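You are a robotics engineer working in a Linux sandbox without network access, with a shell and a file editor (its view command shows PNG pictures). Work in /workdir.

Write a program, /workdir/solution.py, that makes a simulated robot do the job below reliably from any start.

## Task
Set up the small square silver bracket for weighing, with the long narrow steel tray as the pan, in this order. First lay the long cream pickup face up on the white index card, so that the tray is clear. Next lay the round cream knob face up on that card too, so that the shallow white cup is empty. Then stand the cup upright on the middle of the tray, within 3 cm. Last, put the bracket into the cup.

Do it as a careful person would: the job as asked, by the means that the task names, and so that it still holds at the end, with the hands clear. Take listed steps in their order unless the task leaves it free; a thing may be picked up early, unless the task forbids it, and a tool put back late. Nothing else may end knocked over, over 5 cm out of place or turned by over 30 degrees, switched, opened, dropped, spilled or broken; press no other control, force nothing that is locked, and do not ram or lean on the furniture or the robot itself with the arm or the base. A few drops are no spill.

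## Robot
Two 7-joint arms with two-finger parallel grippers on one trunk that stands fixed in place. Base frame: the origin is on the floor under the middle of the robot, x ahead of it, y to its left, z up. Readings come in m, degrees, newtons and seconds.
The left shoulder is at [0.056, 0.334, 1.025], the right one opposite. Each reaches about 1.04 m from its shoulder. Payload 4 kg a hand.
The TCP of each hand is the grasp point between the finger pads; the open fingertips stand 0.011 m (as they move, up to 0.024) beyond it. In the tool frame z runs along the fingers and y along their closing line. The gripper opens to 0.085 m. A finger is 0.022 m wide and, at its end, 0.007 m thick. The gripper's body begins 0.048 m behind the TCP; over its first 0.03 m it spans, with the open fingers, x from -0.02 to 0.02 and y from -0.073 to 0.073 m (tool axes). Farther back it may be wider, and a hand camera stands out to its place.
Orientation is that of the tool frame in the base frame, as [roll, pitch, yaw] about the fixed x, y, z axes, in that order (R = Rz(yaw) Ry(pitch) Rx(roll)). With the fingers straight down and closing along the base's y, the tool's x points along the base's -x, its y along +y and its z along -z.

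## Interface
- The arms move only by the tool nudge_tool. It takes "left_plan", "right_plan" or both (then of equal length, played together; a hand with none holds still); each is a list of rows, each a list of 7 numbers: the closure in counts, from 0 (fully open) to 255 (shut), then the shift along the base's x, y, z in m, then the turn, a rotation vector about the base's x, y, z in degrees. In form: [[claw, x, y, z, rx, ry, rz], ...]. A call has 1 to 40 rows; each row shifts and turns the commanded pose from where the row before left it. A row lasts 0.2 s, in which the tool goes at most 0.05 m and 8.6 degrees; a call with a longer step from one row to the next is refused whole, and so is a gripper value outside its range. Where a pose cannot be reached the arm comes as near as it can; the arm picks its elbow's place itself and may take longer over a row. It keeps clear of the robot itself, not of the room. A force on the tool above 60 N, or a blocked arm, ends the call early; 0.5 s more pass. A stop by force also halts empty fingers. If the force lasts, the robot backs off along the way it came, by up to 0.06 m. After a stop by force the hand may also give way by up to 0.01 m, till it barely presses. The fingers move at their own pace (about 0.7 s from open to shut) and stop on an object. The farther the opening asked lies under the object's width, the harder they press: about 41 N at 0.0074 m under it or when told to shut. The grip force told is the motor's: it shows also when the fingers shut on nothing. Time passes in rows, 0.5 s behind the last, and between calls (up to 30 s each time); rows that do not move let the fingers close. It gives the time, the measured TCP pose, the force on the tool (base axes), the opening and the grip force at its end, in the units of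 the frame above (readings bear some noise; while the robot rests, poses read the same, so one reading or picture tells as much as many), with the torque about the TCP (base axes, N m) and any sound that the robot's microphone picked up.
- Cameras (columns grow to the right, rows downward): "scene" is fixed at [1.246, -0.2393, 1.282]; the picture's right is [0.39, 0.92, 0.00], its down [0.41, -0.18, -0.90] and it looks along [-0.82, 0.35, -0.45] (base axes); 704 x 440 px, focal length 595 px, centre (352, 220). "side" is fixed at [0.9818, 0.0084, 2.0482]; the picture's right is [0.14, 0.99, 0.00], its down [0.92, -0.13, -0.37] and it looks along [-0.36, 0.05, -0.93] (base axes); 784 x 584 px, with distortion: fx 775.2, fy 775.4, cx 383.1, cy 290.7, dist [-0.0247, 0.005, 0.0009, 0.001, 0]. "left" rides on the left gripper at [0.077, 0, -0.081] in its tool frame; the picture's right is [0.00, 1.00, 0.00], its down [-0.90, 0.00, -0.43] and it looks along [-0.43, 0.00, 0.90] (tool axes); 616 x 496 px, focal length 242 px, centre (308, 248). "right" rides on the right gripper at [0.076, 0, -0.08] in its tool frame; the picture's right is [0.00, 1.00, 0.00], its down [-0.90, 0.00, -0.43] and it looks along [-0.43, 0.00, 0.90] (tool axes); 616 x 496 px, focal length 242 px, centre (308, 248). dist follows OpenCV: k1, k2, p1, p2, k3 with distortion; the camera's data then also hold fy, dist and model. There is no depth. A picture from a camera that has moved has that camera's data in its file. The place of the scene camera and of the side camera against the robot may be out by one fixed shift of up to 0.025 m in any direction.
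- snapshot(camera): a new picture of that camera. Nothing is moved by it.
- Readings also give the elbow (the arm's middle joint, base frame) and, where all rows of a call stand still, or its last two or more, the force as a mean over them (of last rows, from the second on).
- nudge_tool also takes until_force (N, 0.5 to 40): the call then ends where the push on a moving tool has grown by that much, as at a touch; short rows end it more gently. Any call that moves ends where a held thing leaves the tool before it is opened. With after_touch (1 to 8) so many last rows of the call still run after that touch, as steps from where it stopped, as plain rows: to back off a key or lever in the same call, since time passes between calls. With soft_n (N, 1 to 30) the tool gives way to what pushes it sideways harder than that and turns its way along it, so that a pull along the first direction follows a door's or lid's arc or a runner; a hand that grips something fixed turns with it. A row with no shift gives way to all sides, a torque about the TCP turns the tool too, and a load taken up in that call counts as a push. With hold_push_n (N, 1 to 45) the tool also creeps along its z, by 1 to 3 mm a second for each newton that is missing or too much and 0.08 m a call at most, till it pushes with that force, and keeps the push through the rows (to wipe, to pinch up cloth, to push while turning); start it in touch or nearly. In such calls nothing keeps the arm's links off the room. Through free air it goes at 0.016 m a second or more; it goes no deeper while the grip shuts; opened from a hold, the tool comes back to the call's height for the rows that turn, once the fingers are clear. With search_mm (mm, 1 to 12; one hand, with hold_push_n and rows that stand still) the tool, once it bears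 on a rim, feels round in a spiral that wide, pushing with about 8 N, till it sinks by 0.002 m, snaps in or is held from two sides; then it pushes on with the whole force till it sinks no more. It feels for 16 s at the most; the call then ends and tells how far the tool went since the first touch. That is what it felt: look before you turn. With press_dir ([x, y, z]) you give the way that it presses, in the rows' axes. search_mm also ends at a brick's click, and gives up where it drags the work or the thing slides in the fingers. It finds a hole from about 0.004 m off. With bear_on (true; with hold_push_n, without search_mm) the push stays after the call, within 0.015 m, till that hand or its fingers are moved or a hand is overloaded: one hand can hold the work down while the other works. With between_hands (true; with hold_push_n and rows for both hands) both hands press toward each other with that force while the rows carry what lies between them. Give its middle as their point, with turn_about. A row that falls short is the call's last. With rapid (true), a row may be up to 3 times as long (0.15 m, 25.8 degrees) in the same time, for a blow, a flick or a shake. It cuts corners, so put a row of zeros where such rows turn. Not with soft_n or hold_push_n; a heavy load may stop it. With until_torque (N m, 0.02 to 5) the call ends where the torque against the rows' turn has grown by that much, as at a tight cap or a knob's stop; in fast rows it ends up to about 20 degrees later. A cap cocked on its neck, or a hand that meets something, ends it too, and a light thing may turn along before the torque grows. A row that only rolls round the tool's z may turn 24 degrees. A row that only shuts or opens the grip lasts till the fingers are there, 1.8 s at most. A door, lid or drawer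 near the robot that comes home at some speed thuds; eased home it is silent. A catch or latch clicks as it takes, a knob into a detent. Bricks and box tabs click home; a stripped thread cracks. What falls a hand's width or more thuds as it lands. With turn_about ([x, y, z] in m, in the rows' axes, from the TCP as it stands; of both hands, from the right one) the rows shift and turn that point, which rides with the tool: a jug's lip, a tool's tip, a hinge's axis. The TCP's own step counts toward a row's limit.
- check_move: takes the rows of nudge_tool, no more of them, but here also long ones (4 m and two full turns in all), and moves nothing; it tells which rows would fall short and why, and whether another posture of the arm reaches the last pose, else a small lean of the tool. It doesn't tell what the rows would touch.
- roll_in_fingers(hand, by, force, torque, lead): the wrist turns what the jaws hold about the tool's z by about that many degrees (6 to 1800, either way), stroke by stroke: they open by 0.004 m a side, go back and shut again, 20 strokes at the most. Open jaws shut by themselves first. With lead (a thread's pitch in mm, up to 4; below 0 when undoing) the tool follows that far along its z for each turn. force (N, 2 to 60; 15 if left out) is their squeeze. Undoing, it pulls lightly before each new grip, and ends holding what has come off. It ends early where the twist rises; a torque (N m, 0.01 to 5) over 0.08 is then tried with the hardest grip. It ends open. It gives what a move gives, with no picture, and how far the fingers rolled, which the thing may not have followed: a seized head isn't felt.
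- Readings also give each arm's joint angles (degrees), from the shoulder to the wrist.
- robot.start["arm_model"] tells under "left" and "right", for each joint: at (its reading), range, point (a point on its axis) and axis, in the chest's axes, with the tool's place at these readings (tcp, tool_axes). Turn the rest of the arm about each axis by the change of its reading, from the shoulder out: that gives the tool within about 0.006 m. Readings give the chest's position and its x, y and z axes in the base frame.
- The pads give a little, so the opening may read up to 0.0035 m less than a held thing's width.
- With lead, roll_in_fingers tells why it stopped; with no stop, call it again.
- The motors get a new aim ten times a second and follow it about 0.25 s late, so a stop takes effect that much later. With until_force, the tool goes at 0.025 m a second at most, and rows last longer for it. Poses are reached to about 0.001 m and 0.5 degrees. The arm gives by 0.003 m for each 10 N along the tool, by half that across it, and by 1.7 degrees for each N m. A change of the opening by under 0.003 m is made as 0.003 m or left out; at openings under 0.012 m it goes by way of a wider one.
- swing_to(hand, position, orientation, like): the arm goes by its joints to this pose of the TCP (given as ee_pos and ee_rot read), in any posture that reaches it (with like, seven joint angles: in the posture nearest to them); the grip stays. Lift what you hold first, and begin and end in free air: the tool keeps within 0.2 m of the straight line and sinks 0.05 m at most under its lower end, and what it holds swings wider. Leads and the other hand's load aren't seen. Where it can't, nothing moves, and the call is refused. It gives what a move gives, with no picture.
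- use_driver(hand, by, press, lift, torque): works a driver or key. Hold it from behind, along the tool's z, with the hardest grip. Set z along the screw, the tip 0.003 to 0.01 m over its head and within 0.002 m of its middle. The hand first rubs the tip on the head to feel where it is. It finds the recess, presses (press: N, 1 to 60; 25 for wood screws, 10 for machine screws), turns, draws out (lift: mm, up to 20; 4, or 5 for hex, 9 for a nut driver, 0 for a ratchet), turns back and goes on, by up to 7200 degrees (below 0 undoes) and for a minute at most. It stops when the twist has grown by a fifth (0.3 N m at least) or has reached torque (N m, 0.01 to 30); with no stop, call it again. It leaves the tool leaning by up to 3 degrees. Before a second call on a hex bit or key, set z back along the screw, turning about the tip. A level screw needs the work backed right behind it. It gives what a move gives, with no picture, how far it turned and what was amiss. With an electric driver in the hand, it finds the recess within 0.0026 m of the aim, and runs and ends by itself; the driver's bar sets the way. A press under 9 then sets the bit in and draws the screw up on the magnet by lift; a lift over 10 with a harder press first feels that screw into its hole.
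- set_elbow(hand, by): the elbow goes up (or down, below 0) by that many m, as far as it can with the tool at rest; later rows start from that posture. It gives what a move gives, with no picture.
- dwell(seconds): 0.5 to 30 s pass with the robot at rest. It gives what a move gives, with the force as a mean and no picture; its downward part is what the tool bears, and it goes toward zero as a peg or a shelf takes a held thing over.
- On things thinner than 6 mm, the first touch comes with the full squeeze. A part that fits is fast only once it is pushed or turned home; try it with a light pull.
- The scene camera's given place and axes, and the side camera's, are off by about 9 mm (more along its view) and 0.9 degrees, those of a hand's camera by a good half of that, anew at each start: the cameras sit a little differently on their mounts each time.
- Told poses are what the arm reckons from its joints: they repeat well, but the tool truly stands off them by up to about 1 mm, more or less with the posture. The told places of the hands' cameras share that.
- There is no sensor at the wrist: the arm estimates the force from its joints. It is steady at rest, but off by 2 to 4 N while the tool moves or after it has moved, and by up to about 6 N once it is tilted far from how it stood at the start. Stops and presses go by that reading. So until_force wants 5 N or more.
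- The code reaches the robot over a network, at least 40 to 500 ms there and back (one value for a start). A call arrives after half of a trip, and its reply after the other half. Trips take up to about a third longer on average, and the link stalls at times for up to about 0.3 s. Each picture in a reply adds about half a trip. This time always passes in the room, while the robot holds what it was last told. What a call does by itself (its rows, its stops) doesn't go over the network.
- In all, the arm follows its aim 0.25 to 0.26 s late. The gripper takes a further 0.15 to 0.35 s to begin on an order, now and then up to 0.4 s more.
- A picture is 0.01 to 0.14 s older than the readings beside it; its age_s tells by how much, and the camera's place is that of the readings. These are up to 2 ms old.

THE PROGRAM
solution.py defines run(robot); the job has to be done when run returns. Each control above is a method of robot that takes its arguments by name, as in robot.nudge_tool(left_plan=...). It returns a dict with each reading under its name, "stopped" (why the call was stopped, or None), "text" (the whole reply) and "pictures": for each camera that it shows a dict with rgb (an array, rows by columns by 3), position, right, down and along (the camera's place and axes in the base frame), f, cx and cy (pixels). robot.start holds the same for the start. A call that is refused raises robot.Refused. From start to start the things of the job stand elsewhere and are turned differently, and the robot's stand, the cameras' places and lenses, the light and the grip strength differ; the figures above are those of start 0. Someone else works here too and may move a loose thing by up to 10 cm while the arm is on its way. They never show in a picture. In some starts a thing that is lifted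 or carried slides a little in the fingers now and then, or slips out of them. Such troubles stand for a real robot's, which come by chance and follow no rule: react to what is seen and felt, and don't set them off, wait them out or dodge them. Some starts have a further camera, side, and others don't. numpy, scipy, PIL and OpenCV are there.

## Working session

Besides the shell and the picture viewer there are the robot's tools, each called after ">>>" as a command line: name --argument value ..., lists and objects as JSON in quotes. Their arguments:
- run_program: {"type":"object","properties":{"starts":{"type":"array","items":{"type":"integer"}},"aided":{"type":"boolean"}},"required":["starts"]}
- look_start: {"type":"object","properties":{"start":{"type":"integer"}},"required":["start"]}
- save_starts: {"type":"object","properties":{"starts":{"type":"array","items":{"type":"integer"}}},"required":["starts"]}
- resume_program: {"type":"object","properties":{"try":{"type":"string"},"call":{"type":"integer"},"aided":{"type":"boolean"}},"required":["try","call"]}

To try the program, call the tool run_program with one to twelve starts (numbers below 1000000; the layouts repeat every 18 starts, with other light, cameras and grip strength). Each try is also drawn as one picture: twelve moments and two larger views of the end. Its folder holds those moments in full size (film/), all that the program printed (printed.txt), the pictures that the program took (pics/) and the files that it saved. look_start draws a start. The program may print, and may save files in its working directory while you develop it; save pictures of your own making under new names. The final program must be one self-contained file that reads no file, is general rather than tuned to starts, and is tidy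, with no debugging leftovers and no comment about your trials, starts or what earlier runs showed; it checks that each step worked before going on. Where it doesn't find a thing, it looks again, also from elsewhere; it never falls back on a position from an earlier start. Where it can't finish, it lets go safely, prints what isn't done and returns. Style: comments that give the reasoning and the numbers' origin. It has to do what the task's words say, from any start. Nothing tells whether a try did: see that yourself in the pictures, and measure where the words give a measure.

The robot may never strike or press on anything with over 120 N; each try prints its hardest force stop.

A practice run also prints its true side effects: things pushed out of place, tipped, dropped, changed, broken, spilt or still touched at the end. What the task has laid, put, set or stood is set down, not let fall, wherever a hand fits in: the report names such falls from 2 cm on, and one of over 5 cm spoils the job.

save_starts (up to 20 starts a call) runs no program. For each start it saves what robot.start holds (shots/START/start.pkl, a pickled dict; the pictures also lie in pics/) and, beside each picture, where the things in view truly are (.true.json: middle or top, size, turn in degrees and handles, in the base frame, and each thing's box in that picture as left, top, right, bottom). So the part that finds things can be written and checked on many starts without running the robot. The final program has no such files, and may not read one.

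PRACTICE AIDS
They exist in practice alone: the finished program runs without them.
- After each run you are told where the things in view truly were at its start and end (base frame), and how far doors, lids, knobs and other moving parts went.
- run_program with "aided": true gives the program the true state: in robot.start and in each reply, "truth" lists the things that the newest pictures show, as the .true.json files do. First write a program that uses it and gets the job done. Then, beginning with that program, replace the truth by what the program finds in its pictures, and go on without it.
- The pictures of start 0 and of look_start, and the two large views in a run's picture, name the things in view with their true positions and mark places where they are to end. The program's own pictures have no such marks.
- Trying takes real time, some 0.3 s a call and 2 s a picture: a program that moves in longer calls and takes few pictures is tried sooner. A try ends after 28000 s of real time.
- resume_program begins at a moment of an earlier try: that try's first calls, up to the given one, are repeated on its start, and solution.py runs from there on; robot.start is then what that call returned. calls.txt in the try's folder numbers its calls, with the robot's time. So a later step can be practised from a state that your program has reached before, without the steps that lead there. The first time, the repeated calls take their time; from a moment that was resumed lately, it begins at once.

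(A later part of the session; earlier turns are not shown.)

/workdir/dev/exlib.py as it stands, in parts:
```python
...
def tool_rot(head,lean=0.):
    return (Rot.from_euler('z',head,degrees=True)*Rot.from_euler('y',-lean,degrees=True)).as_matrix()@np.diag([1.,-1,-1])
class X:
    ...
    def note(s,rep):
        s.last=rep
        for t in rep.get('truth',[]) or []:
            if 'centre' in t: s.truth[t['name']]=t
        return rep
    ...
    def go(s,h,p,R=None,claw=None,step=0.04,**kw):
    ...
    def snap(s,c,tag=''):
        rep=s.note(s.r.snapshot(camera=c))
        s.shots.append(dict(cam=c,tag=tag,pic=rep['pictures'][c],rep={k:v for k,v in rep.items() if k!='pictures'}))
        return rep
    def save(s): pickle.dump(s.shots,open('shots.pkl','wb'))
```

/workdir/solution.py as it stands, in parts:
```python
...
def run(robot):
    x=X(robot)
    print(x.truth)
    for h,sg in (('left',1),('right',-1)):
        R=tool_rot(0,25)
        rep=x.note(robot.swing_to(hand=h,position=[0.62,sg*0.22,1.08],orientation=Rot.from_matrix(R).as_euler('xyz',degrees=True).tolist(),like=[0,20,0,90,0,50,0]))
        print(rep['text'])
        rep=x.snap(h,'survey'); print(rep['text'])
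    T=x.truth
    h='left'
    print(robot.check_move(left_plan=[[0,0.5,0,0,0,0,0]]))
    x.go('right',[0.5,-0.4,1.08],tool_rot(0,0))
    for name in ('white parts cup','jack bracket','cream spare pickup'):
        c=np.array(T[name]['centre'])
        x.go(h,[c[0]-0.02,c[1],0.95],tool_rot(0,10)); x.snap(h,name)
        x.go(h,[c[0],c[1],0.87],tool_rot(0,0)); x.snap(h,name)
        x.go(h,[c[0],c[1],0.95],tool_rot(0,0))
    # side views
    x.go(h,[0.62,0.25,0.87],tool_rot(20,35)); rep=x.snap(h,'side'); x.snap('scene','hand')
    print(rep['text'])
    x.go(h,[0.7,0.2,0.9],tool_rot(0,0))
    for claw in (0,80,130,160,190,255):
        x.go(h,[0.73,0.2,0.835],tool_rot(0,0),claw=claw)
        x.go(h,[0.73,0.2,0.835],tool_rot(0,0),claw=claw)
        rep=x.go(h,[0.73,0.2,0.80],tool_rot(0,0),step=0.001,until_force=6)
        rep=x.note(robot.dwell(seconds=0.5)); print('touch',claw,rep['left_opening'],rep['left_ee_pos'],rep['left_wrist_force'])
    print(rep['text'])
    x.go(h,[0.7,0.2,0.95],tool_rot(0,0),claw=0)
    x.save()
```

>>> run_program --starts '[0]' --aided true

```text
start 0: the program crashed; ended at 18 s after 5 calls; force stops 0; side effects: none; picture: runs/003_start0/film.png
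truly, at the start (base frame, m): cream spare pickup middle [0.662, 0.049, 0.811], turned -67.0 degrees; white index card middle [0.655, -0.19, 0.8], turned -90.0 degrees; control knob middle [0.675, 0.33, 0.81], turned -90.0 degrees; white parts cup middle [0.675, 0.33, 0.815], turned -90.0 degrees; steel iron tray top [0.655, 0.08, 0.804], turned -90.0 degrees; jack bracket middle [0.732, 0.106, 0.802], turned -177.0 degrees; steel iron tray middle [0.655, 0.08, 0.806], turned -90.0 degrees
truly, at the end (base frame, m): cream spare pickup middle [0.662, 0.049, 0.811], turned -67.0 degrees; white index card middle [0.655, -0.19, 0.8], turned -90.0 degrees; control knob middle [0.675, 0.33, 0.81], turned -90.0 degrees; white parts cup middle [0.675, 0.33, 0.815], turned -90.0 degrees; steel iron tray top [0.655, 0.08, 0.804], turned -90.0 degrees; jack bracket middle [0.732, 0.106, 0.802], turned -177.0 degrees; nine volt battery middle [0.755, -0.172, 0.808], turned -90.0 degrees; steel iron tray middle [0.655, 0.08, 0.806], turned -90.0 degrees; rubber stamp middle [0.9, -0.41, 0.839], turned -90.0 degrees; third tuning peg middle [0.949, 0.367, 0.833], turned to 0.0 degrees (shut 0.0, open 360.0); maple finish sample middle [0.97, -0.23, 0.806], turned -86.0 degrees; third string post middle [0.979, 0.367, 0.857], turned to 0.0 degrees (shut 0.0, open 360.0); second tuning peg middle [0.949, 0.401, 0.833], turned to 0.0 degrees (shut 0.0, open 360.0)
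truly, parts that move: third tuning peg turns from 0 (shut) to 360 (open) degrees: 0 at the start, 0 to 0 on the way, 0 at the end; third string post turns from 0 (shut) to 360 (open) degrees: 0 at the start, 0 to 0 on the way, 0 at the end; second tuning peg turns from 0 (shut) to 360 (open) degrees: 0 at the start, 0 to 0 on the way, 0 at the end
centre': [0.655, -0.19, 0.8], 'size': [0.127, 0.076, 0.0], 'yaw': -90.0, 'tilt': 0, 'foot_top_z': [0.8, 0.8]}, {'name': 'control knob', 'centre': [0.675, 0.33, 0.81], 'size': [0.024, 0.023, 0.012], 'yaw': -90.0, 'tilt': 0, 'foot_top_z': [0.804, 0.816]}, {'name': 'white parts cup', 'centre': [0.675, 0.33, 0.815], 'size': [0.091, 0.091, 0.03], 'yaw': -90.0, 'tilt': 0, 'foot_top_z': [0.8, 0.83]}, {'name': 'steel iron tray', 'top': [0.655, 0.08, 0.804], 'size': [0.32, 0.06], 'yaw': -90.0}, {'name': 'jack bracket', 'centre': [0.732, 0.106, 0.802], 'size': [0.024, 0.021, 0.004], 'yaw': -177.0, 'tilt': 0, 'foot_top_z': [0.8, 0.803]}, {'name': 'nine volt battery', 'centre': [0.755, -0.172, 0.808], 'size': [0.048, 0.026, 0.017], 'yaw': -90.0, 'tilt': 0, 'foot_top_z': [0.8, 0.817]}, {'name': 'steel iron tray', 'centre': [0.655, 0.08, 0.806], 'size': [0.33, 0.07, 0.012], 'yaw': -90.0, 'tilt': 0, 'foot_top_z': [0.8, 0.812]}, {'name': 'rubber stamp', 'centre': [0.9, -0.41, 0.839], 'size': [0.062, 0.032, 0.078], 'yaw': -90.0, 'tilt': 0, 'foot_top_z': [0.8, 0.878], 'handles': [[0.9, -0.41, 0.861]]}, {'name': 'third tuning peg', 'centre': [0.949, 0.367, 0.833], 'moves': 'turns', 'axis': [-1.0, 0.0, 0.0], 'pivot': [0.96, 0.367, 0.833], 'now': 0.0, 'shut_open': [0.0, 360.0]}, {'name': 'maple finish sample', 'centre': [0.97, -0.23, 0.806], 'size': [0.12, 0.16, 0.012], 'yaw': -86.0, 'tilt': 0, 'foot_top_z': [0.8, 0.812]}, {'name': 'third string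 post', 'centre': [0.979, 0.367, 0.857], 'moves': 'turns', 'axis': [0.0, 0.0, 1.0], 'pivot': [0.979, 0.367, 0.851], 'now': 0.0, 'shut_open': [0.0, 360.0]}, {'name': 'second tuning peg', 'centre': [0.949, 0.401, 0.833], 'moves': 'turns', 'axis': [-1.0, 0.0, 0.0], 'pivot': [0.96, 0.401, 0.833], 'now': 0.0, 'shut_open': [0.0, 360.0]}], 'pictures': {}}
Traceback (most recent call last):
  File "solution.py", line 43, in run
    x.go('right',[0.5,-0.4,1.08],tool_rot(0,0))
    ~~~~^^^^^^^^^^^^^^^^^^^^^^^^^^^^^^^^^^^^^^^
  File "solution.py", line 18, in go
    p0,R0=s.pose(h); R=R0 if R is None else R
          ~~~~~~^^^
  File "solution.py", line 16, in pose
    return np.array(s.last[h+'_ee_pos']),Rot.from_euler('xyz',s.last[h+'_ee_rot'],degrees=True).as_matrix()
                    ~~~~~~^^^^^^^^^^^^^
KeyError: 'right_ee_pos'
```

```bash
cd /workdir; ls -R runs | head -40; cut -c1-420 runs/003_start0/printed.txt | sed -n 2,42p; cat runs/003_start0/calls.txt | cut -c1-200; grep -o "^{'stopped.\{0,900\}" runs/003_start0/printed.txt; tail -12 runs/003_start0/printed.txt | cut -c1-900 | head -3
```

```text
runs:
003_start0

runs/003_start0:
calls.txt
film
film.png
pics
printed.txt
solution.py

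runs/003_start0/film:
00_0s.png
01_0s.png
02_9s.png
03_9s.png
04_9s.png
05_9s.png
06_18s.png
07_18s.png
08_18s.png
09_18s.png
10_18s.png
11_18s.png

runs/003_start0/pics:
000_left.json
000_left.png
000_right.json
000_right.png
000_scene.json
000_scene.png
000_side.json
000_side.png
003_left.json
003_left.png
006_right.json
006_right.png
time_s: 9.4
left_ee_pos: [0.6197, 0.2203, 1.0798]
left_ee_rot: [180.0, -24.8, -0.1]
left_wrist_force: [-0.3, 1.1, 0.7]
left_moment: [-0.25, 0.17, -0.12]
left_opening: 0.0852
left_finger_force: 0.0
left_joint angles: [14.0, 18.8, -0.1, 82.7, 7.3, 54.6, -17.0]
left_elbow: [0.193, 0.302, 1.423]
right_ee_pos: [0.455, -0.0648, 1.1262]
right_ee_rot: [-179.9, 0.0, -180.0]
right_wrist_force: [-0.5, -0.2, 0.1]
right_moment: [0.07, -0.16, -0.1]
right_opening: 0.0852
right_finger_force: 0.1
right_joint angles: [23.1, 24.0, -18.5, 62.6, 7.5, 94.6, 140.5]
right_elbow: [0.2181, -0.2691, 1.4102]
chest position: [-0.0001, -0.0001, 1.0248]
chest axes: [[1.0, 0.0, 0.0], [0.0, 1.0, 0.0], [0.0, 0.0, 1.0]]
taken
time_s: 18.1
left_ee_pos: [0.6197, 0.2203, 1.0798]
left_ee_rot: [180.0, -24.8, -0.1]
left_wrist_force: [-1.6, -1.0, 0.4]
left_moment: [0.03, -0.02, 0.06]
left_opening: 0.0852
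left_finger_force: 0.0
left_joint angles: [14.0, 18.8, -0.2, 82.7, 7.3, 54.6, -17.0]
left_elbow: [0.193, 0.302, 1.423]
right_ee_pos: [0.6199, -0.2205, 1.0801]
right_ee_rot: [-180.0, -24.8, 0.2]
right_wrist_force: [-0.7, -0.8, 1.1]
right_moment: [0.09, 0.12, 0.03]
right_opening: 0.0852
right_finger_force: 0.1
right_joint angles: [16.8, 18.7, 3.9, 82.7, 5.2, 54.6, -15.2]
right_elbow: [0.191, -0.2958, 1.4228]
chest position: [-0.0001, -0.0001, 1.0248]
chest axes: [[1.0, 0.0, 0.0], [0.0, 1.0, 0.0], [0.0, 0.0, 1.0]]
taken
{'stopped': None, 'text': 'left hand would fall short: row 1 (row 1: joint 4 at its end (1 is at the shoulder); short by 0.283 m and 0.0 degrees; no clear posture reaches the last pose from here)', 'left hand would fall short': 'row 1 (row 1: joint 4 at its end (1 is at the shoulder); short by 0.283 m and 0.0 degrees; no clear posture reaches the last pose from here)', 'truth': [{'name': 'cream spare pickup', 'centre
1 9.4 s swing_to
2 9.4 s snapshot
3 18.1 s swing_to
4 18.1 s snapshot
5 18.2 s check_move
{'stopped': None, 'text': 'left hand would fall short: row 1 (row 1: joint 4 at its end (1 is at the shoulder); short by 0.283 m and 0.0 degrees; no clear posture reaches the last pose from here)', 'left hand would fall short': 'row 1 (row 1: joint 4 at its end (1 is at the shoulder); short by 0.283 m and 0.0 degrees; no clear posture reaches the last pose from here)', 'truth': [{'name': 'cream spare pickup', 'centre': [0.662, 0.049, 0.811], 'size': [0.084, 0.021, 0.015], 'yaw': -67.0, 'tilt': 0, 'foot_top_z': [0.804, 0.819]}, {'name': 'white index card', 'centre': [0.655, -0.19, 0.8], 'size': [0.127, 0.076, 0.0], 'yaw': -90.0, 'tilt': 0, 'foot_top_z': [0.8, 0.8]}, {'name': 'control knob', 'centre': [0.675, 0.33, 0.81], 'size': [0.024, 0.023, 0.012], 'yaw':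 -90.0, 'tilt': 0, 'foot_top_z': [0.804, 0.816]}, {'name': 'white parts cup', 'centre': [0.675, 0.33, 0.815], 'size': [0.091, 0.091, 0.03], 'y
  File "solution.py", line 43, in run
```

```bash
cd /workdir; python3 - <<'E'
import re
for f in ('dev/exlib.py','solution.py'):
    s=open(f).read()
    s=s.replace("        s.last=rep\n        for t","        if 'left_ee_pos' in rep: s.last=rep\n        for t")
    s=s.replace("rep={k:v for k,v in rep.items() if k!='pictures'}","rep={k:v for k,v in s.last.items() if k not in ('pictures','truth','arm_model')},truth=dict(s.truth)")
    s=s.replace("    print(x.truth)\n","").replace("print(robot.check_move(left_plan=[[0,0.5,0,0,0,0,0]]))","print({k:v for k,v in robot.check_move(left_plan=[[0,0.05,0,0,0,0,0]]).items() if k!='truth'})")
    s=s.replace("        print(rep['text'])\n        rep=x.snap(h,'survey'); print(rep['text'])","        x.snap(h,'survey')").replace("    print(rep['text'])\n    x.go(h,[0.7,0.2,0.9]","    x.go(h,[0.7,0.2,0.9]").replace("    print(rep['text'])\n    x.go(h,[0.7,0.2,0.95]","    x.go(h,[0.7,0.2,0.95]")
    open(f,'w').write(s)
E
```

```text
(no output)
```

>>> run_program --starts '[0]' --aided true

```text
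start 0: the program ran to its end; ended at 90 s after 50 calls; force stops 0; side effects: none; picture: runs/004_start0/film.png
truly, at the start (base frame, m): cream spare pickup middle [0.662, 0.049, 0.811], turned -67.0 degrees; white index card middle [0.655, -0.19, 0.8], turned -90.0 degrees; control knob middle [0.675, 0.33, 0.81], turned -90.0 degrees; white parts cup middle [0.675, 0.33, 0.815], turned -90.0 degrees; steel iron tray top [0.655, 0.08, 0.804], turned -90.0 degrees; jack bracket middle [0.732, 0.106, 0.802], turned -177.0 degrees; steel iron tray middle [0.655, 0.08, 0.806], turned -90.0 degrees
truly, at the end (base frame, m): cream spare pickup middle [0.662, 0.049, 0.811], turned -67.0 degrees; white index card middle [0.655, -0.19, 0.8], turned -90.0 degrees; control knob middle [0.675, 0.33, 0.81], turned -90.0 degrees; white parts cup middle [0.675, 0.33, 0.815], turned -90.0 degrees; steel iron tray top [0.655, 0.08, 0.804], turned -90.0 degrees; jack bracket middle [0.732, 0.106, 0.802], turned -177.0 degrees; steel iron tray middle [0.655, 0.08, 0.806], turned -90.0 degrees; third tuning peg middle [0.949, 0.367, 0.833], turned to 0.0 degrees (shut 0.0, open 360.0); black test probe middle [0.995, 0.23, 0.806], turned -90.0 degrees; third string post middle [0.979, 0.367, 0.857], turned to 0.0 degrees (shut 0.0, open 360.0); red test probe middle [0.995, 0.15, 0.806], turned -90.0 degrees; second tuning peg middle [0.949, 0.401, 0.833], turned to 0.0 degrees (shut 0.0, open 360.0); second string post middle [0.979, 0.401, 0.857], turned to 0.0 degrees (shut 0.0, open 360.0); first tuning peg middle [0.949, 0.435, 0.833], turned to 0.0 degrees (shut 0.0, open 360.0); sixth string post middle [1.021, 0.367, 0.857], turned to -0.0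 degrees (shut 0.0, open 360.0); first string post middle [0.979, 0.435, 0.857], turned to 0.0 degrees (shut 0.0, open 360.0)
truly, parts that move: third tuning peg turns from 0 (shut) to 360 (open) degrees: 0 at the start, 0 to 0 on the way, 0 at the end; third string post turns from 0 (shut) to 360 (open) degrees: 0 at the start, 0 to 0 on the way, 0 at the end; second tuning peg turns from 0 (shut) to 360 (open) degrees: 0 at the start, 0 to 0 on the way, 0 at the end; first tuning peg turns from 0 (shut) to 360 (open) degrees: 0 at the start, 0 to 0 on the way, 0 at the end; second string post turns from 0 (shut) to 360 (open) degrees: 0 at the start, 0 to 0 on the way, 0 at the end; first string post turns from 0 (shut) to 360 (open) degrees: 0 at the start, 0 to 0 on the way, 0 at the end; sixth string post turns from 0 (shut) to 360 (open) degrees: -0 at the start, -0 to -0 on the way, -0 at the end; fifth string post turns from 0 (shut) to 360 (open) degrees: -0 at the start, -0 to -0 on the way, -0 at the end
en 0.0412 0.0 q [9.8, 64.3, -3.2, 40.1, 2.8, 75.8, -12.1] stopped in row 19 (left hand): the force on the tool changed by as much as was asked; the commanded pose now lies on the row's line, as far along as the tool got [] 65.4
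touch 130 0.0412 [0.7301, 0.2002, 0.8206] [0.3, -1.1, 2.9]
left go [0.73  0.2   0.835] err [0.  0.  0.2] [ 0.2 -0.1 -0.3] F [1.1, -0.7, 1.0] open 0.0312 0.1 q [10.1, 63.3, -3.1, 39.5, 3.1, 77.2, -11.8] None [] 67.8
left go [0.73  0.2   0.835] err [0.  0.  0.2] [ 0.2 -0.1 -0.3] F [1.3, -0.6, 0.9] open 0.0312 0.0 q [10.1, 63.3, -3.1, 39.5, 3.1, 77.2, -11.8] None [] 68.5
left go [0.73 0.2  0.8 ] err [ 0.   0.3 21.7] [-0.2  0.2  0.2] F [-1.3, -1.1, 1.2] open 0.0312 0.5 q [9.8, 64.3, -3.2, 39.9, 2.7, 76.0, -12.1] stopped in row 18 (left hand): the force on the tool changed by as much as was asked; the commanded pose now lies on the row's line, as far along as the tool got [] 72.7
touch 160 0.0312 [0.7302, 0.2002, 0.8217] [-0.8, -1.4, 0.4]
left go [0.73  0.2   0.835] err [-0.5 -0.4 -0.5] [ 0.2 -0.1  0.2] F [-0.7, -1.6, 0.9] open 0.0212 0.0 q [10.2, 63.3, -2.9, 39.6, 2.9, 77.1, -12.3] None [] 75.0
left go [0.73  0.2   0.835] err [-0.1  0.2  0.4] [-0.2  0.2 -0.3] F [-0.3, -2.3, -1.1] open 0.0212 0.2 q [9.8, 63.5, -3.3, 39.2, 2.7, 77.5, -11.5] None [] 75.8
left go [0.73 0.2  0.8 ] err [ 0.3  0.2 22.5] [ 0.2 -0.  -0.3] F [0.7, -0.4, 1.7] open 0.0212 0.1 q [10.1, 64.1, -3.0, 40.2, 3.0, 75.8, -11.8] stopped in row 18 (left hand): the force on the tool changed by as much as was asked; the commanded pose now lies on the row's line, as far along as the tool got [] 79.9
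touch 190 0.0212 [0.7304, 0.2001, 0.8225] [1.1, -0.6, 1.0]
left go [0.73  0.2   0.835] err [0.  0.3 0. ] [-0.2  0.2  0.2] F [-0.6, -1.3, 1.2] open 0.0 29.7 q [9.8, 63.6, -3.1, 39.0, 2.6, 77.6, -12.0] None [] 82.2
left go [0.73  0.2   0.835] err [-0.1  0.3 -0.2] [0.3 0.  0.2] F [-1.3, -0.8, 0.9] open 0.0 29.7 q [10.1, 63.5, -2.8, 39.3, 2.9, 77.3, -12.2] None [] 83.0
left go [0.73 0.2  0.8 ] err [ 0.  -0.4 22.3] [ 0.1 -0.3 -0.2] F [-1.4, -0.2, 1.0] open 0.0 29.6 q [10.1, 63.8, -2.9, 40.9, 2.9, 75.1, -11.9] stopped in row 18 (left hand): the force on the tool changed by as much as was asked; the commanded pose now lies on the row's line, as far along as the tool got [] 87.2
touch 255 0.0 [0.7303, 0.1994, 0.8223] [-1.2, -0.5, 0.2]
left go [0.7  0.2  0.95] err [-1.2  0.7 -1.1] [ 0.   0.1 -0.2] F [-0.4, -0.7, -0.7] open 0.0852 0.0 q [10.4, 53.7, -3.1, 39.3, 2.5, 87.2, -12.2] None [] 89.7
```

```bash
cd /workdir; ls runs/004_start0; grep -E "^touch|^\{" runs/004_start0/printed.txt; head -12 runs/004_start0/printed.txt | cut -c1-200; python3 -c "
import pickle,cv2,numpy as np
S=pickle.load(open('runs/004_start0/shots.pkl','rb'))
ims=[s['pic']['rgb'][:,:,::-1] for s in S if s['cam']!='scene']
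cv2.imwrite('/tmp/a.jpg',np.vstack([np.hstack(ims[i*3:i*3+3]) for i in range(3)]),[1,92])
cv2.imwrite('/tmp/b.png',[s['pic']['rgb'][:,:,::-1] for s in S if s['cam']=='scene'][0])
"
```

```text
calls.txt
film
film.png
pics
printed.txt
shots.pkl
solution.py
{'stopped': None, 'text': 'every row is in reach', 'every row is in reach': '', 'pictures': {}}
touch 0 0.0852 [0.7303, 0.1998, 0.8092] [0.0, -1.5, 1.1]
touch 80 0.0584 [0.7294, 0.1999, 0.8178] [-1.3, 1.0, 0.9]
touch 130 0.0412 [0.7301, 0.2002, 0.8206] [0.3, -1.1, 2.9]
touch 160 0.0312 [0.7302, 0.2002, 0.8217] [-0.8, -1.4, 0.4]
touch 190 0.0212 [0.7304, 0.2001, 0.8225] [1.1, -0.6, 1.0]
touch 255 0.0 [0.7303, 0.1994, 0.8223] [-1.2, -0.5, 0.2]
{'stopped': None, 'text': 'every row is in reach', 'every row is in reach': '', 'pictures': {}}
right go [ 0.5  -0.4   1.08] err [0.  0.  0.2] [ 0.2 -0.2 -0.4] F [0.6, -0.2, 0.9] open 0.0852 0.1 q [-3.9, 18.2, 8.0, 78.2, -2.7, 83.6, 11.3] None [] 20.2
left go [0.655 0.33  0.95 ] err [-0.3 -0.8  0.4] [ 0.   0.2 -0.1] F [-0.3, -0.2, -0.4] open 0.0852 0.1 q [-0.6, 36.0, -1.0, 74.4, 0.6, 59.7, -0.3] None [] 22.5
left go [0.675 0.33  0.87 ] err [0.  1.3 0. ] [-0.  0.  0.] F [-1.5, -0.4, 2.2] open 0.0852 0.1 q [-0.5, 50.1, -0.5, 61.5, 0.4, 68.4, 0.1] None [] 24.6
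left go [0.675 0.33  0.95 ] err [ 0.  -0.2 -1.2] [-0.   0.  -0.1] F [-0.6, -0.8, 0.9] open 0.0852 0.1 q [-0.3, 46.6, -0.4, 53.6, 0.3, 79.8, 0.0] None [] 26.7
left go [0.712 0.106 0.95 ] err [ 0.4 -0.4  0. ] [-0.1  -0.    0.38] F [-0.9, -0.1, -0.7] open 0.0852 0.0 q [21.0, 50.9, 1.6, 45.5, 2.2, 74.2, -20.9] None [] 28.7
left go [0.732 0.106 0.87 ] err [0.7 0.4 0.9] [-0.3 -0.4 -0.2] F [-1.4, 0.1, 1.4] open 0.0852 0.4 q [18.3, 68.7, 0.4, 20.7, -0.5, 90.1, -17.9] None [] 30.0
left go [0.732 0.106 0.95 ] err [ -1.5   0.2 -31.4] [ 0.  -0.1  0.3] F [-2.3, -1.2, 0.6] open 0.0852 0.0 q [18.4, 72.9, 2.4, 2.4, -2.4, 104.7, -18.6] None [] 31.9
left go [0.642 0.049 0.95 ] err [-0.5 -0.1  0.9] [ 0.1  -0.   -0.58] F [-0.3, -1.9, 0.5] open 0.0852 0.0 q [29.6, 43.9, 3.6, 59.4, 2.3, 67.8, -27.3] None [] 34.0
left go [0.662 0.049 0.87 ] err [ 0.3 -0.3  0.1] [ 0.  -0.1  0.2] F [-0.7, -0.3, 1.5] open 0.0852 0.0 q [25.5, 58.1, 1.7, 44.2, -1.4, 77.6, -24.5] None [] 35.2
left go [0.662 0.049 0.95 ] err [0.4 1.  0.1] [ 0.  -0.3  0.2] F [0.2, -1.5, 0.6] open 0.0852 0.0 q [25.4, 55.8, 1.9, 34.4, -1.4, 89.5, -24.6] None [] 36.3
left go [0.62 0.25 0.87] err [-0.9 -1.  -0.2] [ 0.17  0.49 -0.17] F [-0.4, 0.5, -1.3] open 0.0852 0.0 q [41.9, 36.0, 32.4, 110.8, 16.3, 10.3, -54.5] None [] 38.6
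```

View /tmp/a.jpg

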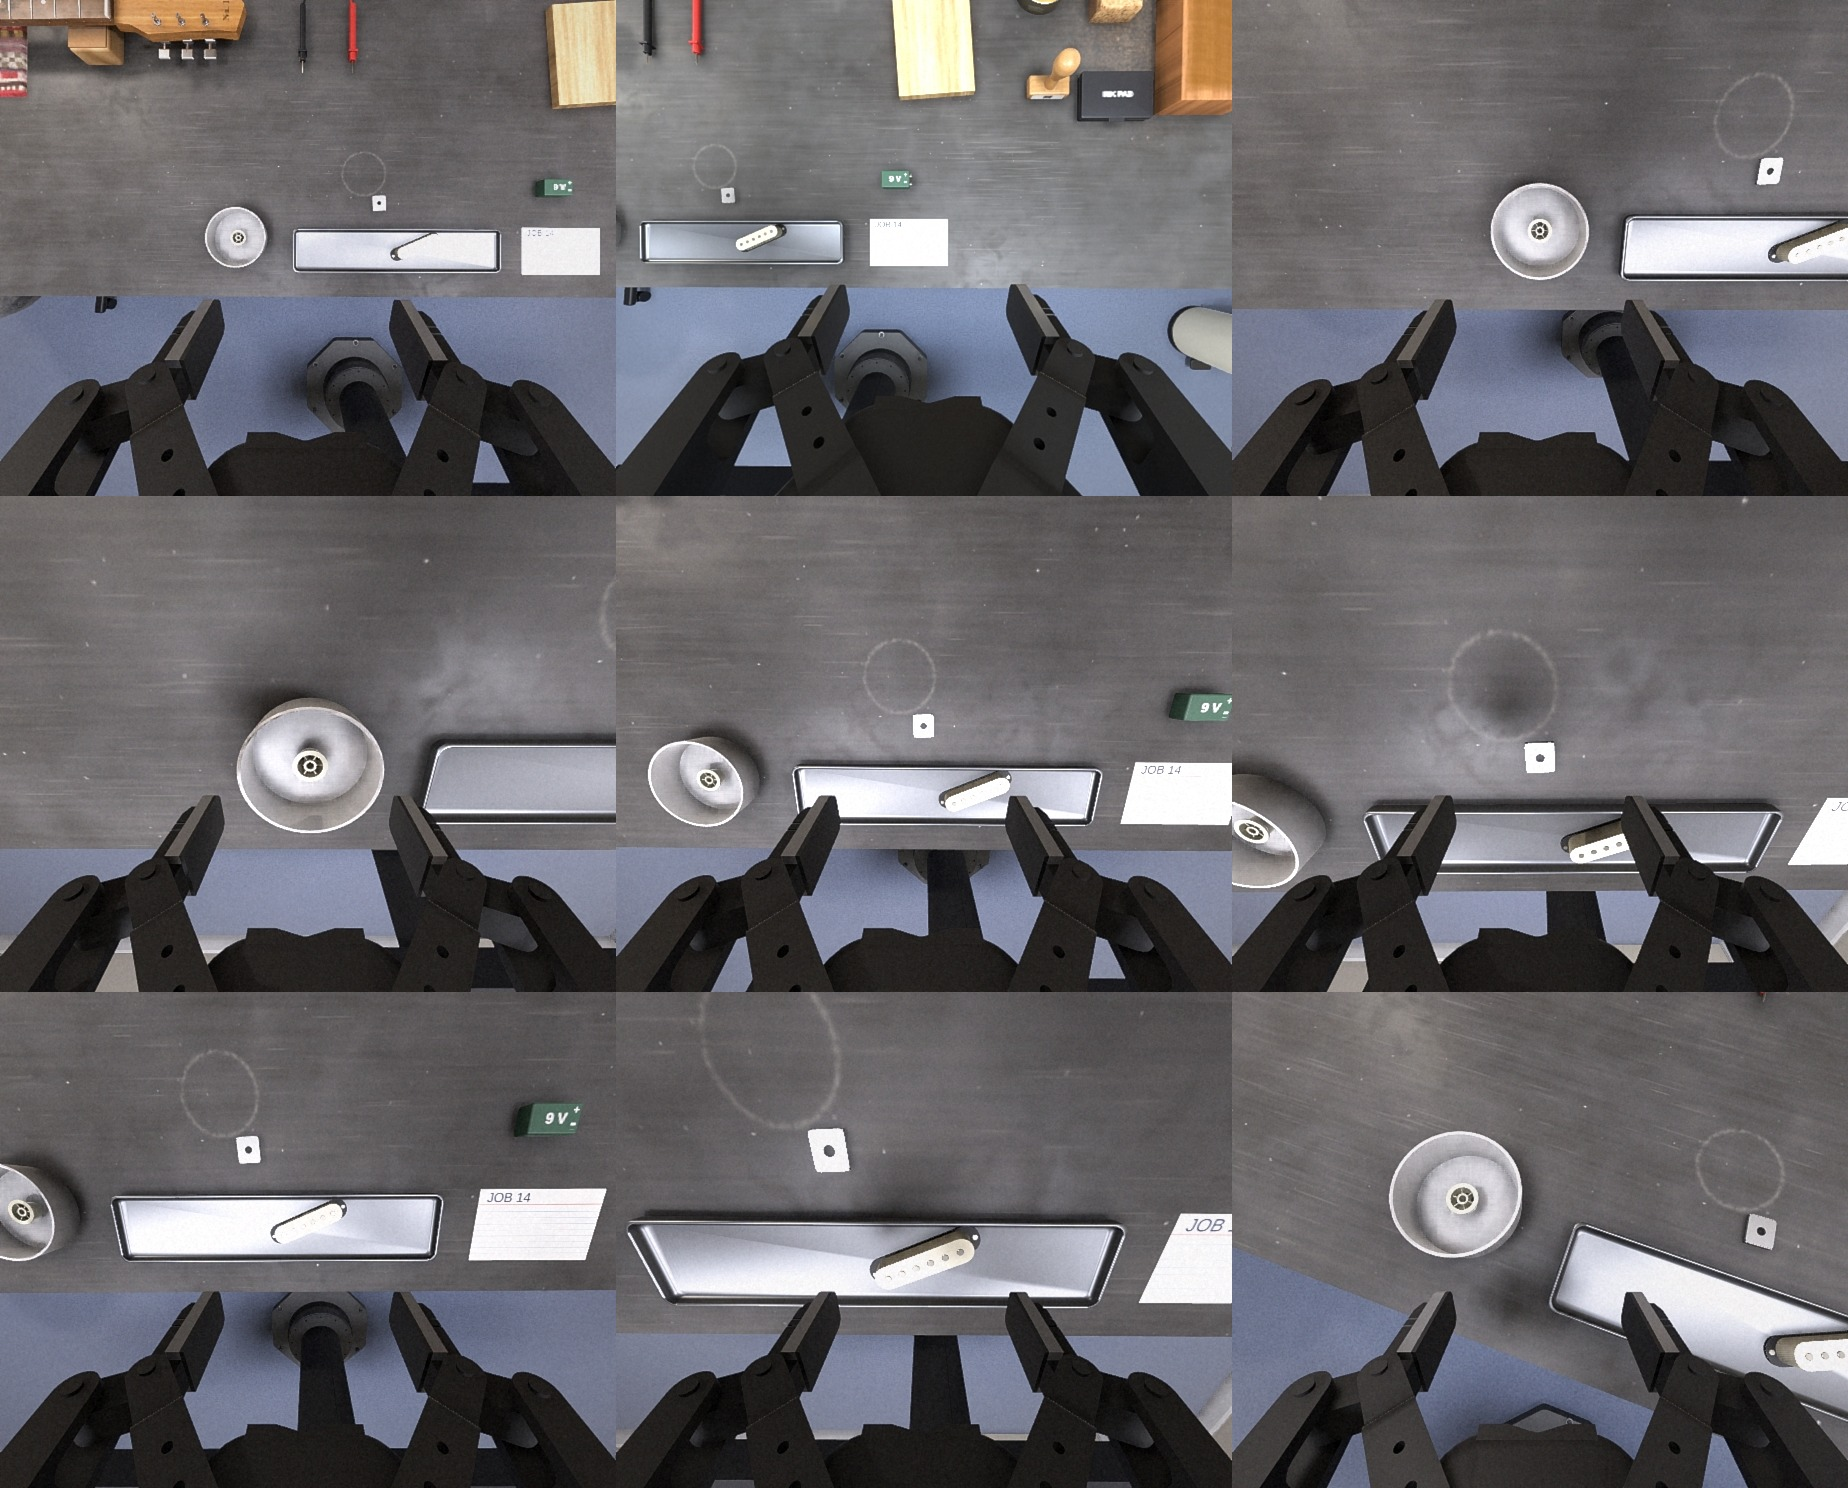

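View /tmp/b.png

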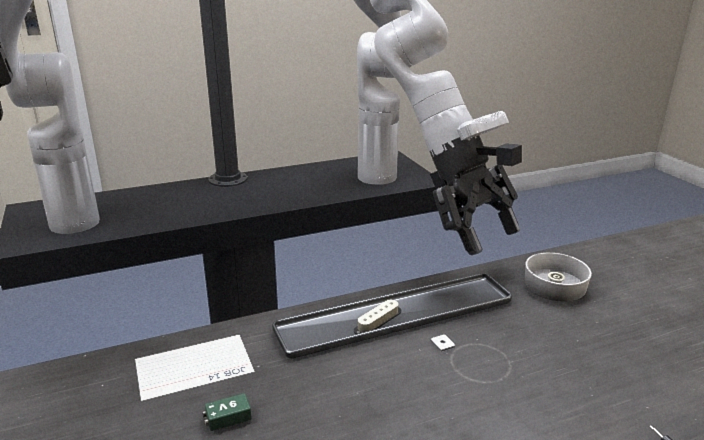

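```bash
cd /workdir; cat > dev/v.py <<'E'
import pickle,cv2,numpy as np
def project(p,P):
    d=np.asarray(P)-p['position']; z=d@p['along']
    return np.stack([p['cx']+p['f']*(d@p['right'])/z,p['cy']+p['f']*(d@p['down'])/z],-1)
def rect(p,c,z,half,res):
    g=np.arange(-half,half,res); Y,X=np.meshgrid(c[1]-g,c[0]-g)
    uv=project(p,np.stack([X,Y,np.full_like(X,z)],-1)).astype(np.float32)-0.5
    return cv2.remap(p['rgb'],uv[...,0],uv[...,1],cv2.INTER_CUBIC)
E
python3 -c "
import sys; sys.path.insert(0,'dev')
from v import *
S=pickle.load(open('runs/004_start0/shots.pkl','rb'))
r=[rect(S[3]['pic'],(0.675,0.33),0.816,0.02,0.0001),rect(S[8]['pic'],(0.675,0.33),0.816,0.02,0.0001),rect(S[5]['pic'],(0.675,0.33),0.816,0.04,0.0002),rect(S[7]['pic'],(0.732,0.106),0.803,0.02,0.0001)]
r2=[rect(S[7]['pic'],(0.662,0.049),0.819,0.05,0.00025),rect(S[7]['pic'],(0.662,0.049),0.806,0.05,0.00025),rect(S[6]['pic'],(0.662,0.049),0.819,0.05,0.00025),rect(S[0]['pic'],(0.662,0.049),0.819,0.05,0.00025)]
cv2.imwrite('/tmp/a.jpg',np.vstack([np.hstack([a[:400,:400] for a in r]),np.hstack([a[:400,:400] for a in r2])])[:,:,::-1],[1,92])
"
```

```text
(no output)
```

View /tmp/a.jpg

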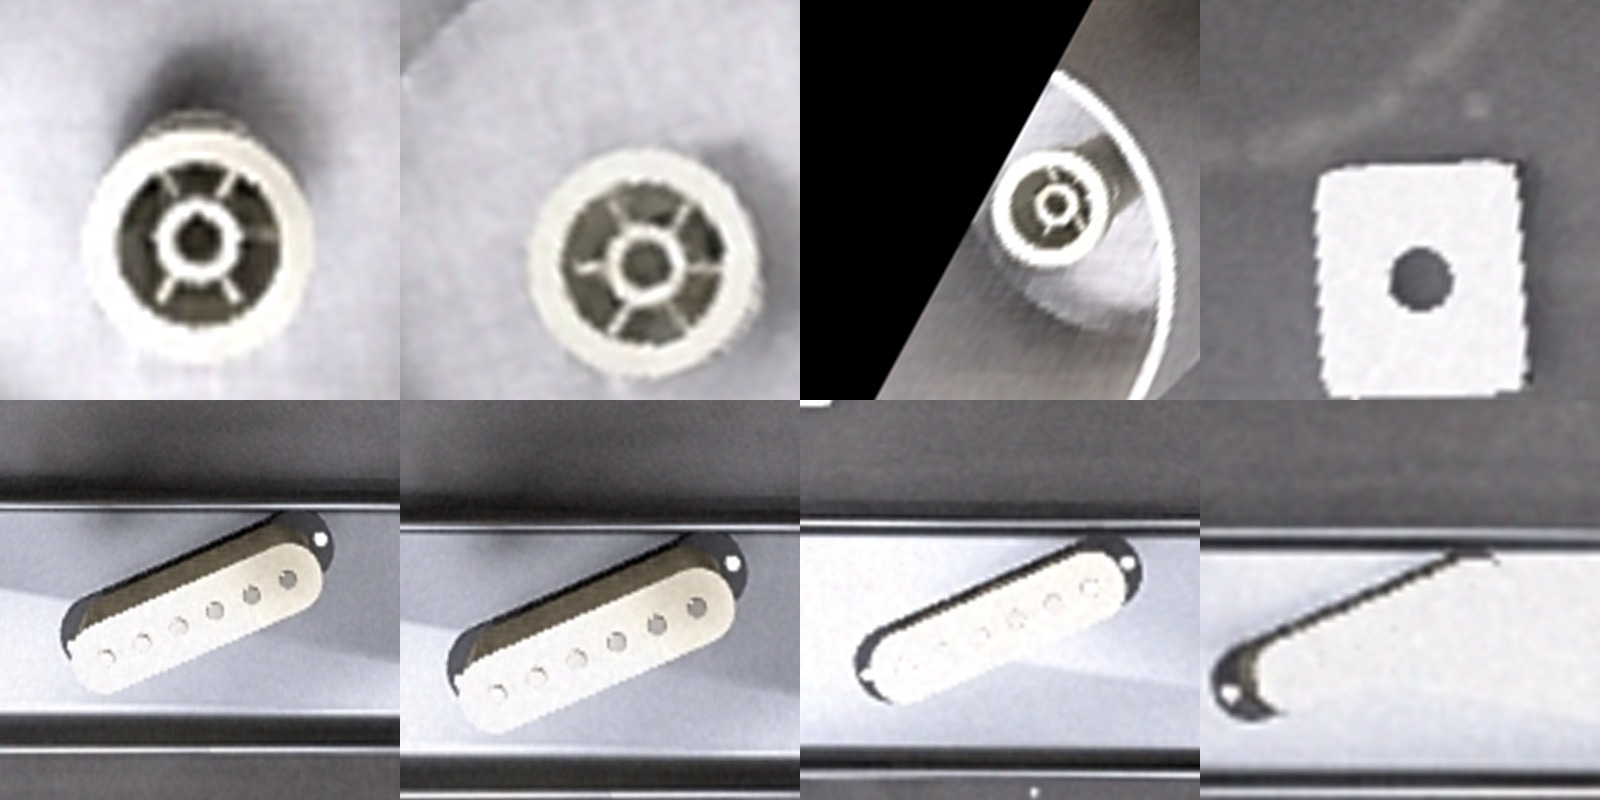

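```bash
cd /workdir; cat dev/exlib.py > solution.py; cat >> solution.py <<'E'
def run(robot):
    x=X(robot)
    for h,sg in (('left',1),('right',-1)):
        R=tool_rot(0,25)
        rep=x.note(robot.swing_to(hand=h,position=[0.62,sg*0.25,1.08],orientation=Rot.from_matrix(R).as_euler('xyz',degrees=True).tolist(),like=[0,20,0,90,0,50,0]))
    T=x.truth
    h='left'
    c=np.array(T['control knob']['centre'])
    x.go(h,[c[0],c[1],0.89],tool_rot(0,0),claw=135)
    x.go(h,[c[0],c[1],0.829],tool_rot(0,0),step=0.01); x.snap(h,'knob')
    x.go(h,[c[0],c[1],0.829],tool_rot(0,0),claw=205)
    x.go(h,[c[0],c[1],0.829],tool_rot(0,0),claw=205)
    x.go(h,[c[0],c[1],0.9],tool_rot(0,0),step=0.02); x.snap(h,'held')
    print(x.truth['control knob'])
    # show it to the other hand's camera
    x.go(h,[0.58,0.06,1.05],tool_rot(-90,60))
    print(x.truth['control knob'])
    x.go('right',[0.58,-0.07,1.0],tool_rot(90,90)); x.snap('right','under')
    x.go(h,[0.58,0.06,1.05],tool_rot(-90,90)); x.snap('right','under'); x.snap('left','under')
    x.go('right',[0.58,-0.02,1.0],tool_rot(90,100)); x.snap('right','under')
    print(x.truth['control knob'])
    x.go(h,[0.58,0.06,1.05],tool_rot(-90,30)); x.snap('right','under')
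    print(x.truth['control knob'])
    x.save()
E
```

```text
(no output)
```

>>> run_program --starts '[0]' --aided true

```text
start 0: the program ran to its end; ended at 37 s after 19 calls; force stops 0; side effects: knob is still touched; picture: runs/005_start0/film.png
truly, at the start (base frame, m): cream spare pickup middle [0.662, 0.049, 0.811], turned -67.0 degrees; white index card middle [0.655, -0.19, 0.8], turned -90.0 degrees; control knob middle [0.675, 0.33, 0.81], turned -90.0 degrees; white parts cup middle [0.675, 0.33, 0.815], turned -90.0 degrees; steel iron tray top [0.655, 0.08, 0.804], turned -90.0 degrees; jack bracket middle [0.732, 0.106, 0.802], turned -177.0 degrees; steel iron tray middle [0.655, 0.08, 0.806], turned -90.0 degrees
truly, at the end (base frame, m): cream spare pickup middle [0.662, 0.049, 0.811], turned -67.0 degrees; white index card middle [0.655, -0.19, 0.8], turned -90.0 degrees; control knob middle [0.58, 0.05, 1.033], turned 180.0 degrees; white parts cup middle [0.675, 0.33, 0.815], turned -90.0 degrees; steel iron tray top [0.655, 0.08, 0.804], turned -90.0 degrees; jack bracket middle [0.732, 0.106, 0.802], turned -177.0 degrees; steel iron tray middle [0.655, 0.08, 0.806], turned -90.0 degrees; nine volt battery middle [0.755, -0.172, 0.808], turned -90.0 degrees
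truly, parts that move: third tuning peg turns from 0 (shut) to 360 (open) degrees: 0 at the start, 0 to 0 on the way, 0 at the end; second tuning peg turns from 0 (shut) to 360 (open) degrees: 0 at the start, 0 to 0 on the way, 0 at the end; third string post turns from 0 (shut) to 360 (open) degrees: 0 at the start, 0 to 0 on the way, 0 at the end; second string post turns from 0 (shut) to 360 (open) degrees: 0 at the start, 0 to 0 on the way, 0 at the end; first tuning peg turns from 0 (shut) to 360 (open) degrees: 0 at the start, 0 to 0 on the way, 0 at the end; first string post turns from 0 (shut) to 360 (open) degrees: 0 at the start, 0 to 0 on the way, 0 at the end; sixth string post turns from 0 (shut) to 360 (open) degrees: -0 at the start, -0 to -0 on the way, -0 at the end
left go [0.675 0.33  0.89 ] err [ 0.3  0.1 -0.6] [0.1 0.1 0.1] F [-0.8, -3.0, 1.9] open 0.0404 0.0 q [0.3, 49.1, 0.9, 59.7, -0.7, 71.3, 0.4] None [] 19.3
left go [0.675 0.33  0.829] err [0.2 0.  0.5] [0.1 0.  0.1] F [-1.1, -1.3, 2.0] open 0.0404 0.0 q [0.4, 52.6, 0.9, 64.1, -0.7, 63.3, 0.4] None [] 21.3
left go [0.675 0.33  0.829] err [0.3 0.  0.8] [ 0.2 -0.1  0.1] F [-1.3, -1.9, 3.2] open 0.0237 24.5 q [0.4, 52.6, 0.9, 64.2, -0.7, 63.2, 0.4] None [] 22.7
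left go [0.675 0.33  0.829] err [ 0.1 -0.4  0.9] [-0.3  0.1  0.1] F [-0.4, -1.8, 2.9] open 0.0237 24.2 q [0.1, 52.6, 0.7, 64.0, -0.9, 63.5, 0.6] None [] 23.4
left go [0.675 0.33  0.9  ] err [-0.1  0.3 -2. ] [ 0.1 -0.2 -0.4] F [-0.1, -0.8, 0.0] open 0.0237 24.3 q [0.3, 48.4, 0.8, 59.5, -0.5, 71.9, 0.9] None [] 24.8
{'name': 'control knob', 'centre': [0.675, 0.331, 0.878], 'size': [0.024, 0.023, 0.012], 'yaw': -91.0, 'tilt': 0, 'foot_top_z': [0.872, 0.884]}
left go [0.58 0.06 1.05] err [-0.5  0.7  0.8] [-0.1   0.3   0.28] F [2.0, -0.8, 2.9] open 0.0237 24.2 q [-29.6, 49.2, -57.2, 83.1, -24.2, 52.8, 91.9] None [] 28.3
{'name': 'control knob', 'centre': [0.58, 0.043, 1.04], 'size': [0.024, 0.023, 0.012], 'yaw': -180.0, 'tilt': 60, 'foot_top_z': [1.027, 1.053]}
right go [ 0.58 -0.07  1.  ] err [-0.4 -1.1  0.2] [ 0.01 -0.1  -0.2 ] F [0.7, 0.8, 1.3] open 0.0852 0.1 q [-40.9, 89.1, -81.9, 89.3, -10.0, 42.2, 102.3] None [] 31.9
left go [0.58 0.06 1.05] err [ 0.4 -0.4  0.4] [ 0.2  -0.35 -0.1 ] F [2.5, -1.8, 4.2] open 0.0237 24.1 q [-38.1, 74.8, -71.4, 89.1, -33.4, 46.7, 114.8] None [] 33.4
right go [ 0.58 -0.02  1.  ] err [ 1.2 -0.7  0.6] [-0.   -0.16 -0.31] F [0.5, 0.4, 0.7] open 0.0852 0.0 q [-35.1, 99.3, -86.0, 88.4, -12.8, 38.3, 110.2] None [] 34.6
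{'name': 'control knob', 'centre': [0.581, 0.039, 1.049], 'size': [0.024, 0.023, 0.012], 'yaw': 180.0, 'tilt': 89, 'foot_top_z': [1.037, 1.061]}
left go [0.58 0.06 1.05] err [-0.8 -0.4  0.5] [-0.   -0.17  0.  ] F [-0.7, 0.3, 1.0] open 0.0237 24.4 q [-7.9, 37.5, -39.9, 68.5, -4.7, 68.5, 68.3] None [] 37.0
{'name': 'control knob', 'centre': [0.58, 0.05, 1.033], 'size': [0.024, 0.023, 0.012], 'yaw': 180.0, 'tilt': 30, 'foot_top_z': [1.022, 1.044]}
```

```bash
cd /workdir; python3 -c "
import sys; sys.path.insert(0,'dev')
from v import *
S=pickle.load(open('runs/005_start0/shots.pkl','rb'))
ims=[]
for s in S:
    u,v=project(s['pic'],s['truth']['control knob']['centre']).astype(int)
    a=cv2.getRectSubPix(s['pic']['rgb'],(120,120),(float(u),float(v)))
    ims.append(cv2.resize(a,(400,400),interpolation=cv2.INTER_CUBIC))
cv2.imwrite('/tmp/a.jpg',np.vstack([np.hstack(ims[:3]),np.hstack(ims[3:6])])[:,:,::-1],[1,92])
"
```

```text
(no output)
```

View /tmp/a.jpg

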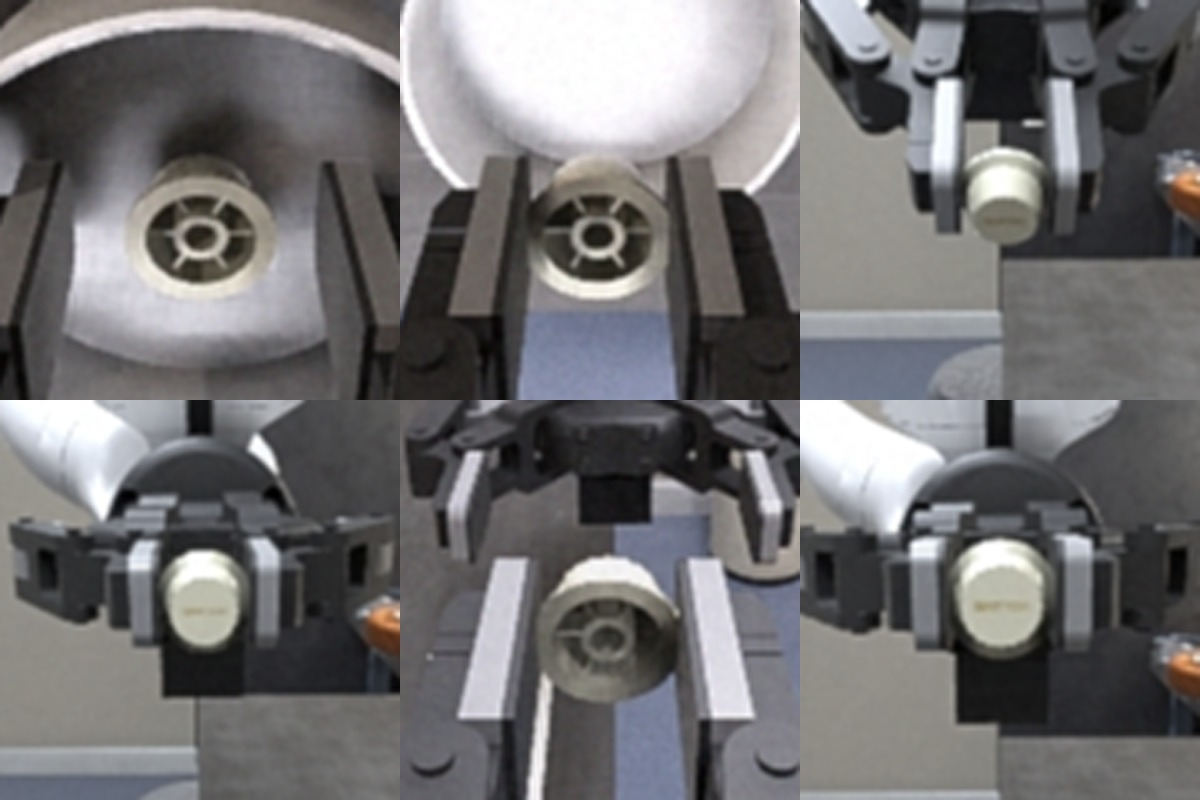

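```bash
cd /workdir; python3 - <<'E'
import json,glob,pickle
seen={}
for f in glob.glob('shots/*/pics/*.true.json'):
    for t in json.load(open(f))['things']:
        seen.setdefault(t['name'],set()).add((t.get('tilt'),tuple(sorted(t.keys()-{'name','box','centre','size','yaw','tilt','foot_top_z'}))))
for r in ('004','005'):
  for s in pickle.load(open(f'runs/{r}_start0/shots.pkl','rb'))[:2]:
    for n,t in s['truth'].items(): seen.setdefault(n,set()).add((t.get('tilt'),()))
for n,v in seen.items(): print(n,v)
E
```

```text
cream spare pickup {(0, ())}
white index card {(0, ())}
control knob {(0, ())}
white parts cup {(0, ())}
steel iron tray {(None, ('top',)), (0, ())}
jack bracket {(0, ())}
nine volt battery {(0, ())}
third tuning peg {(None, ()), (None, ('axis', 'moves', 'now', 'pivot', 'shut_open'))}
second tuning peg {(None, ()), (None, ('axis', 'moves', 'now', 'pivot', 'shut_open'))}
third string post {(None, ())}
rubber stamp {(0, ())}
maple finish sample {(0, ())}
second string post {(None, ())}
first tuning peg {(None, ())}
first string post {(None, ())}
sixth string post {(None, ())}
black test probe {(91, ())}
```

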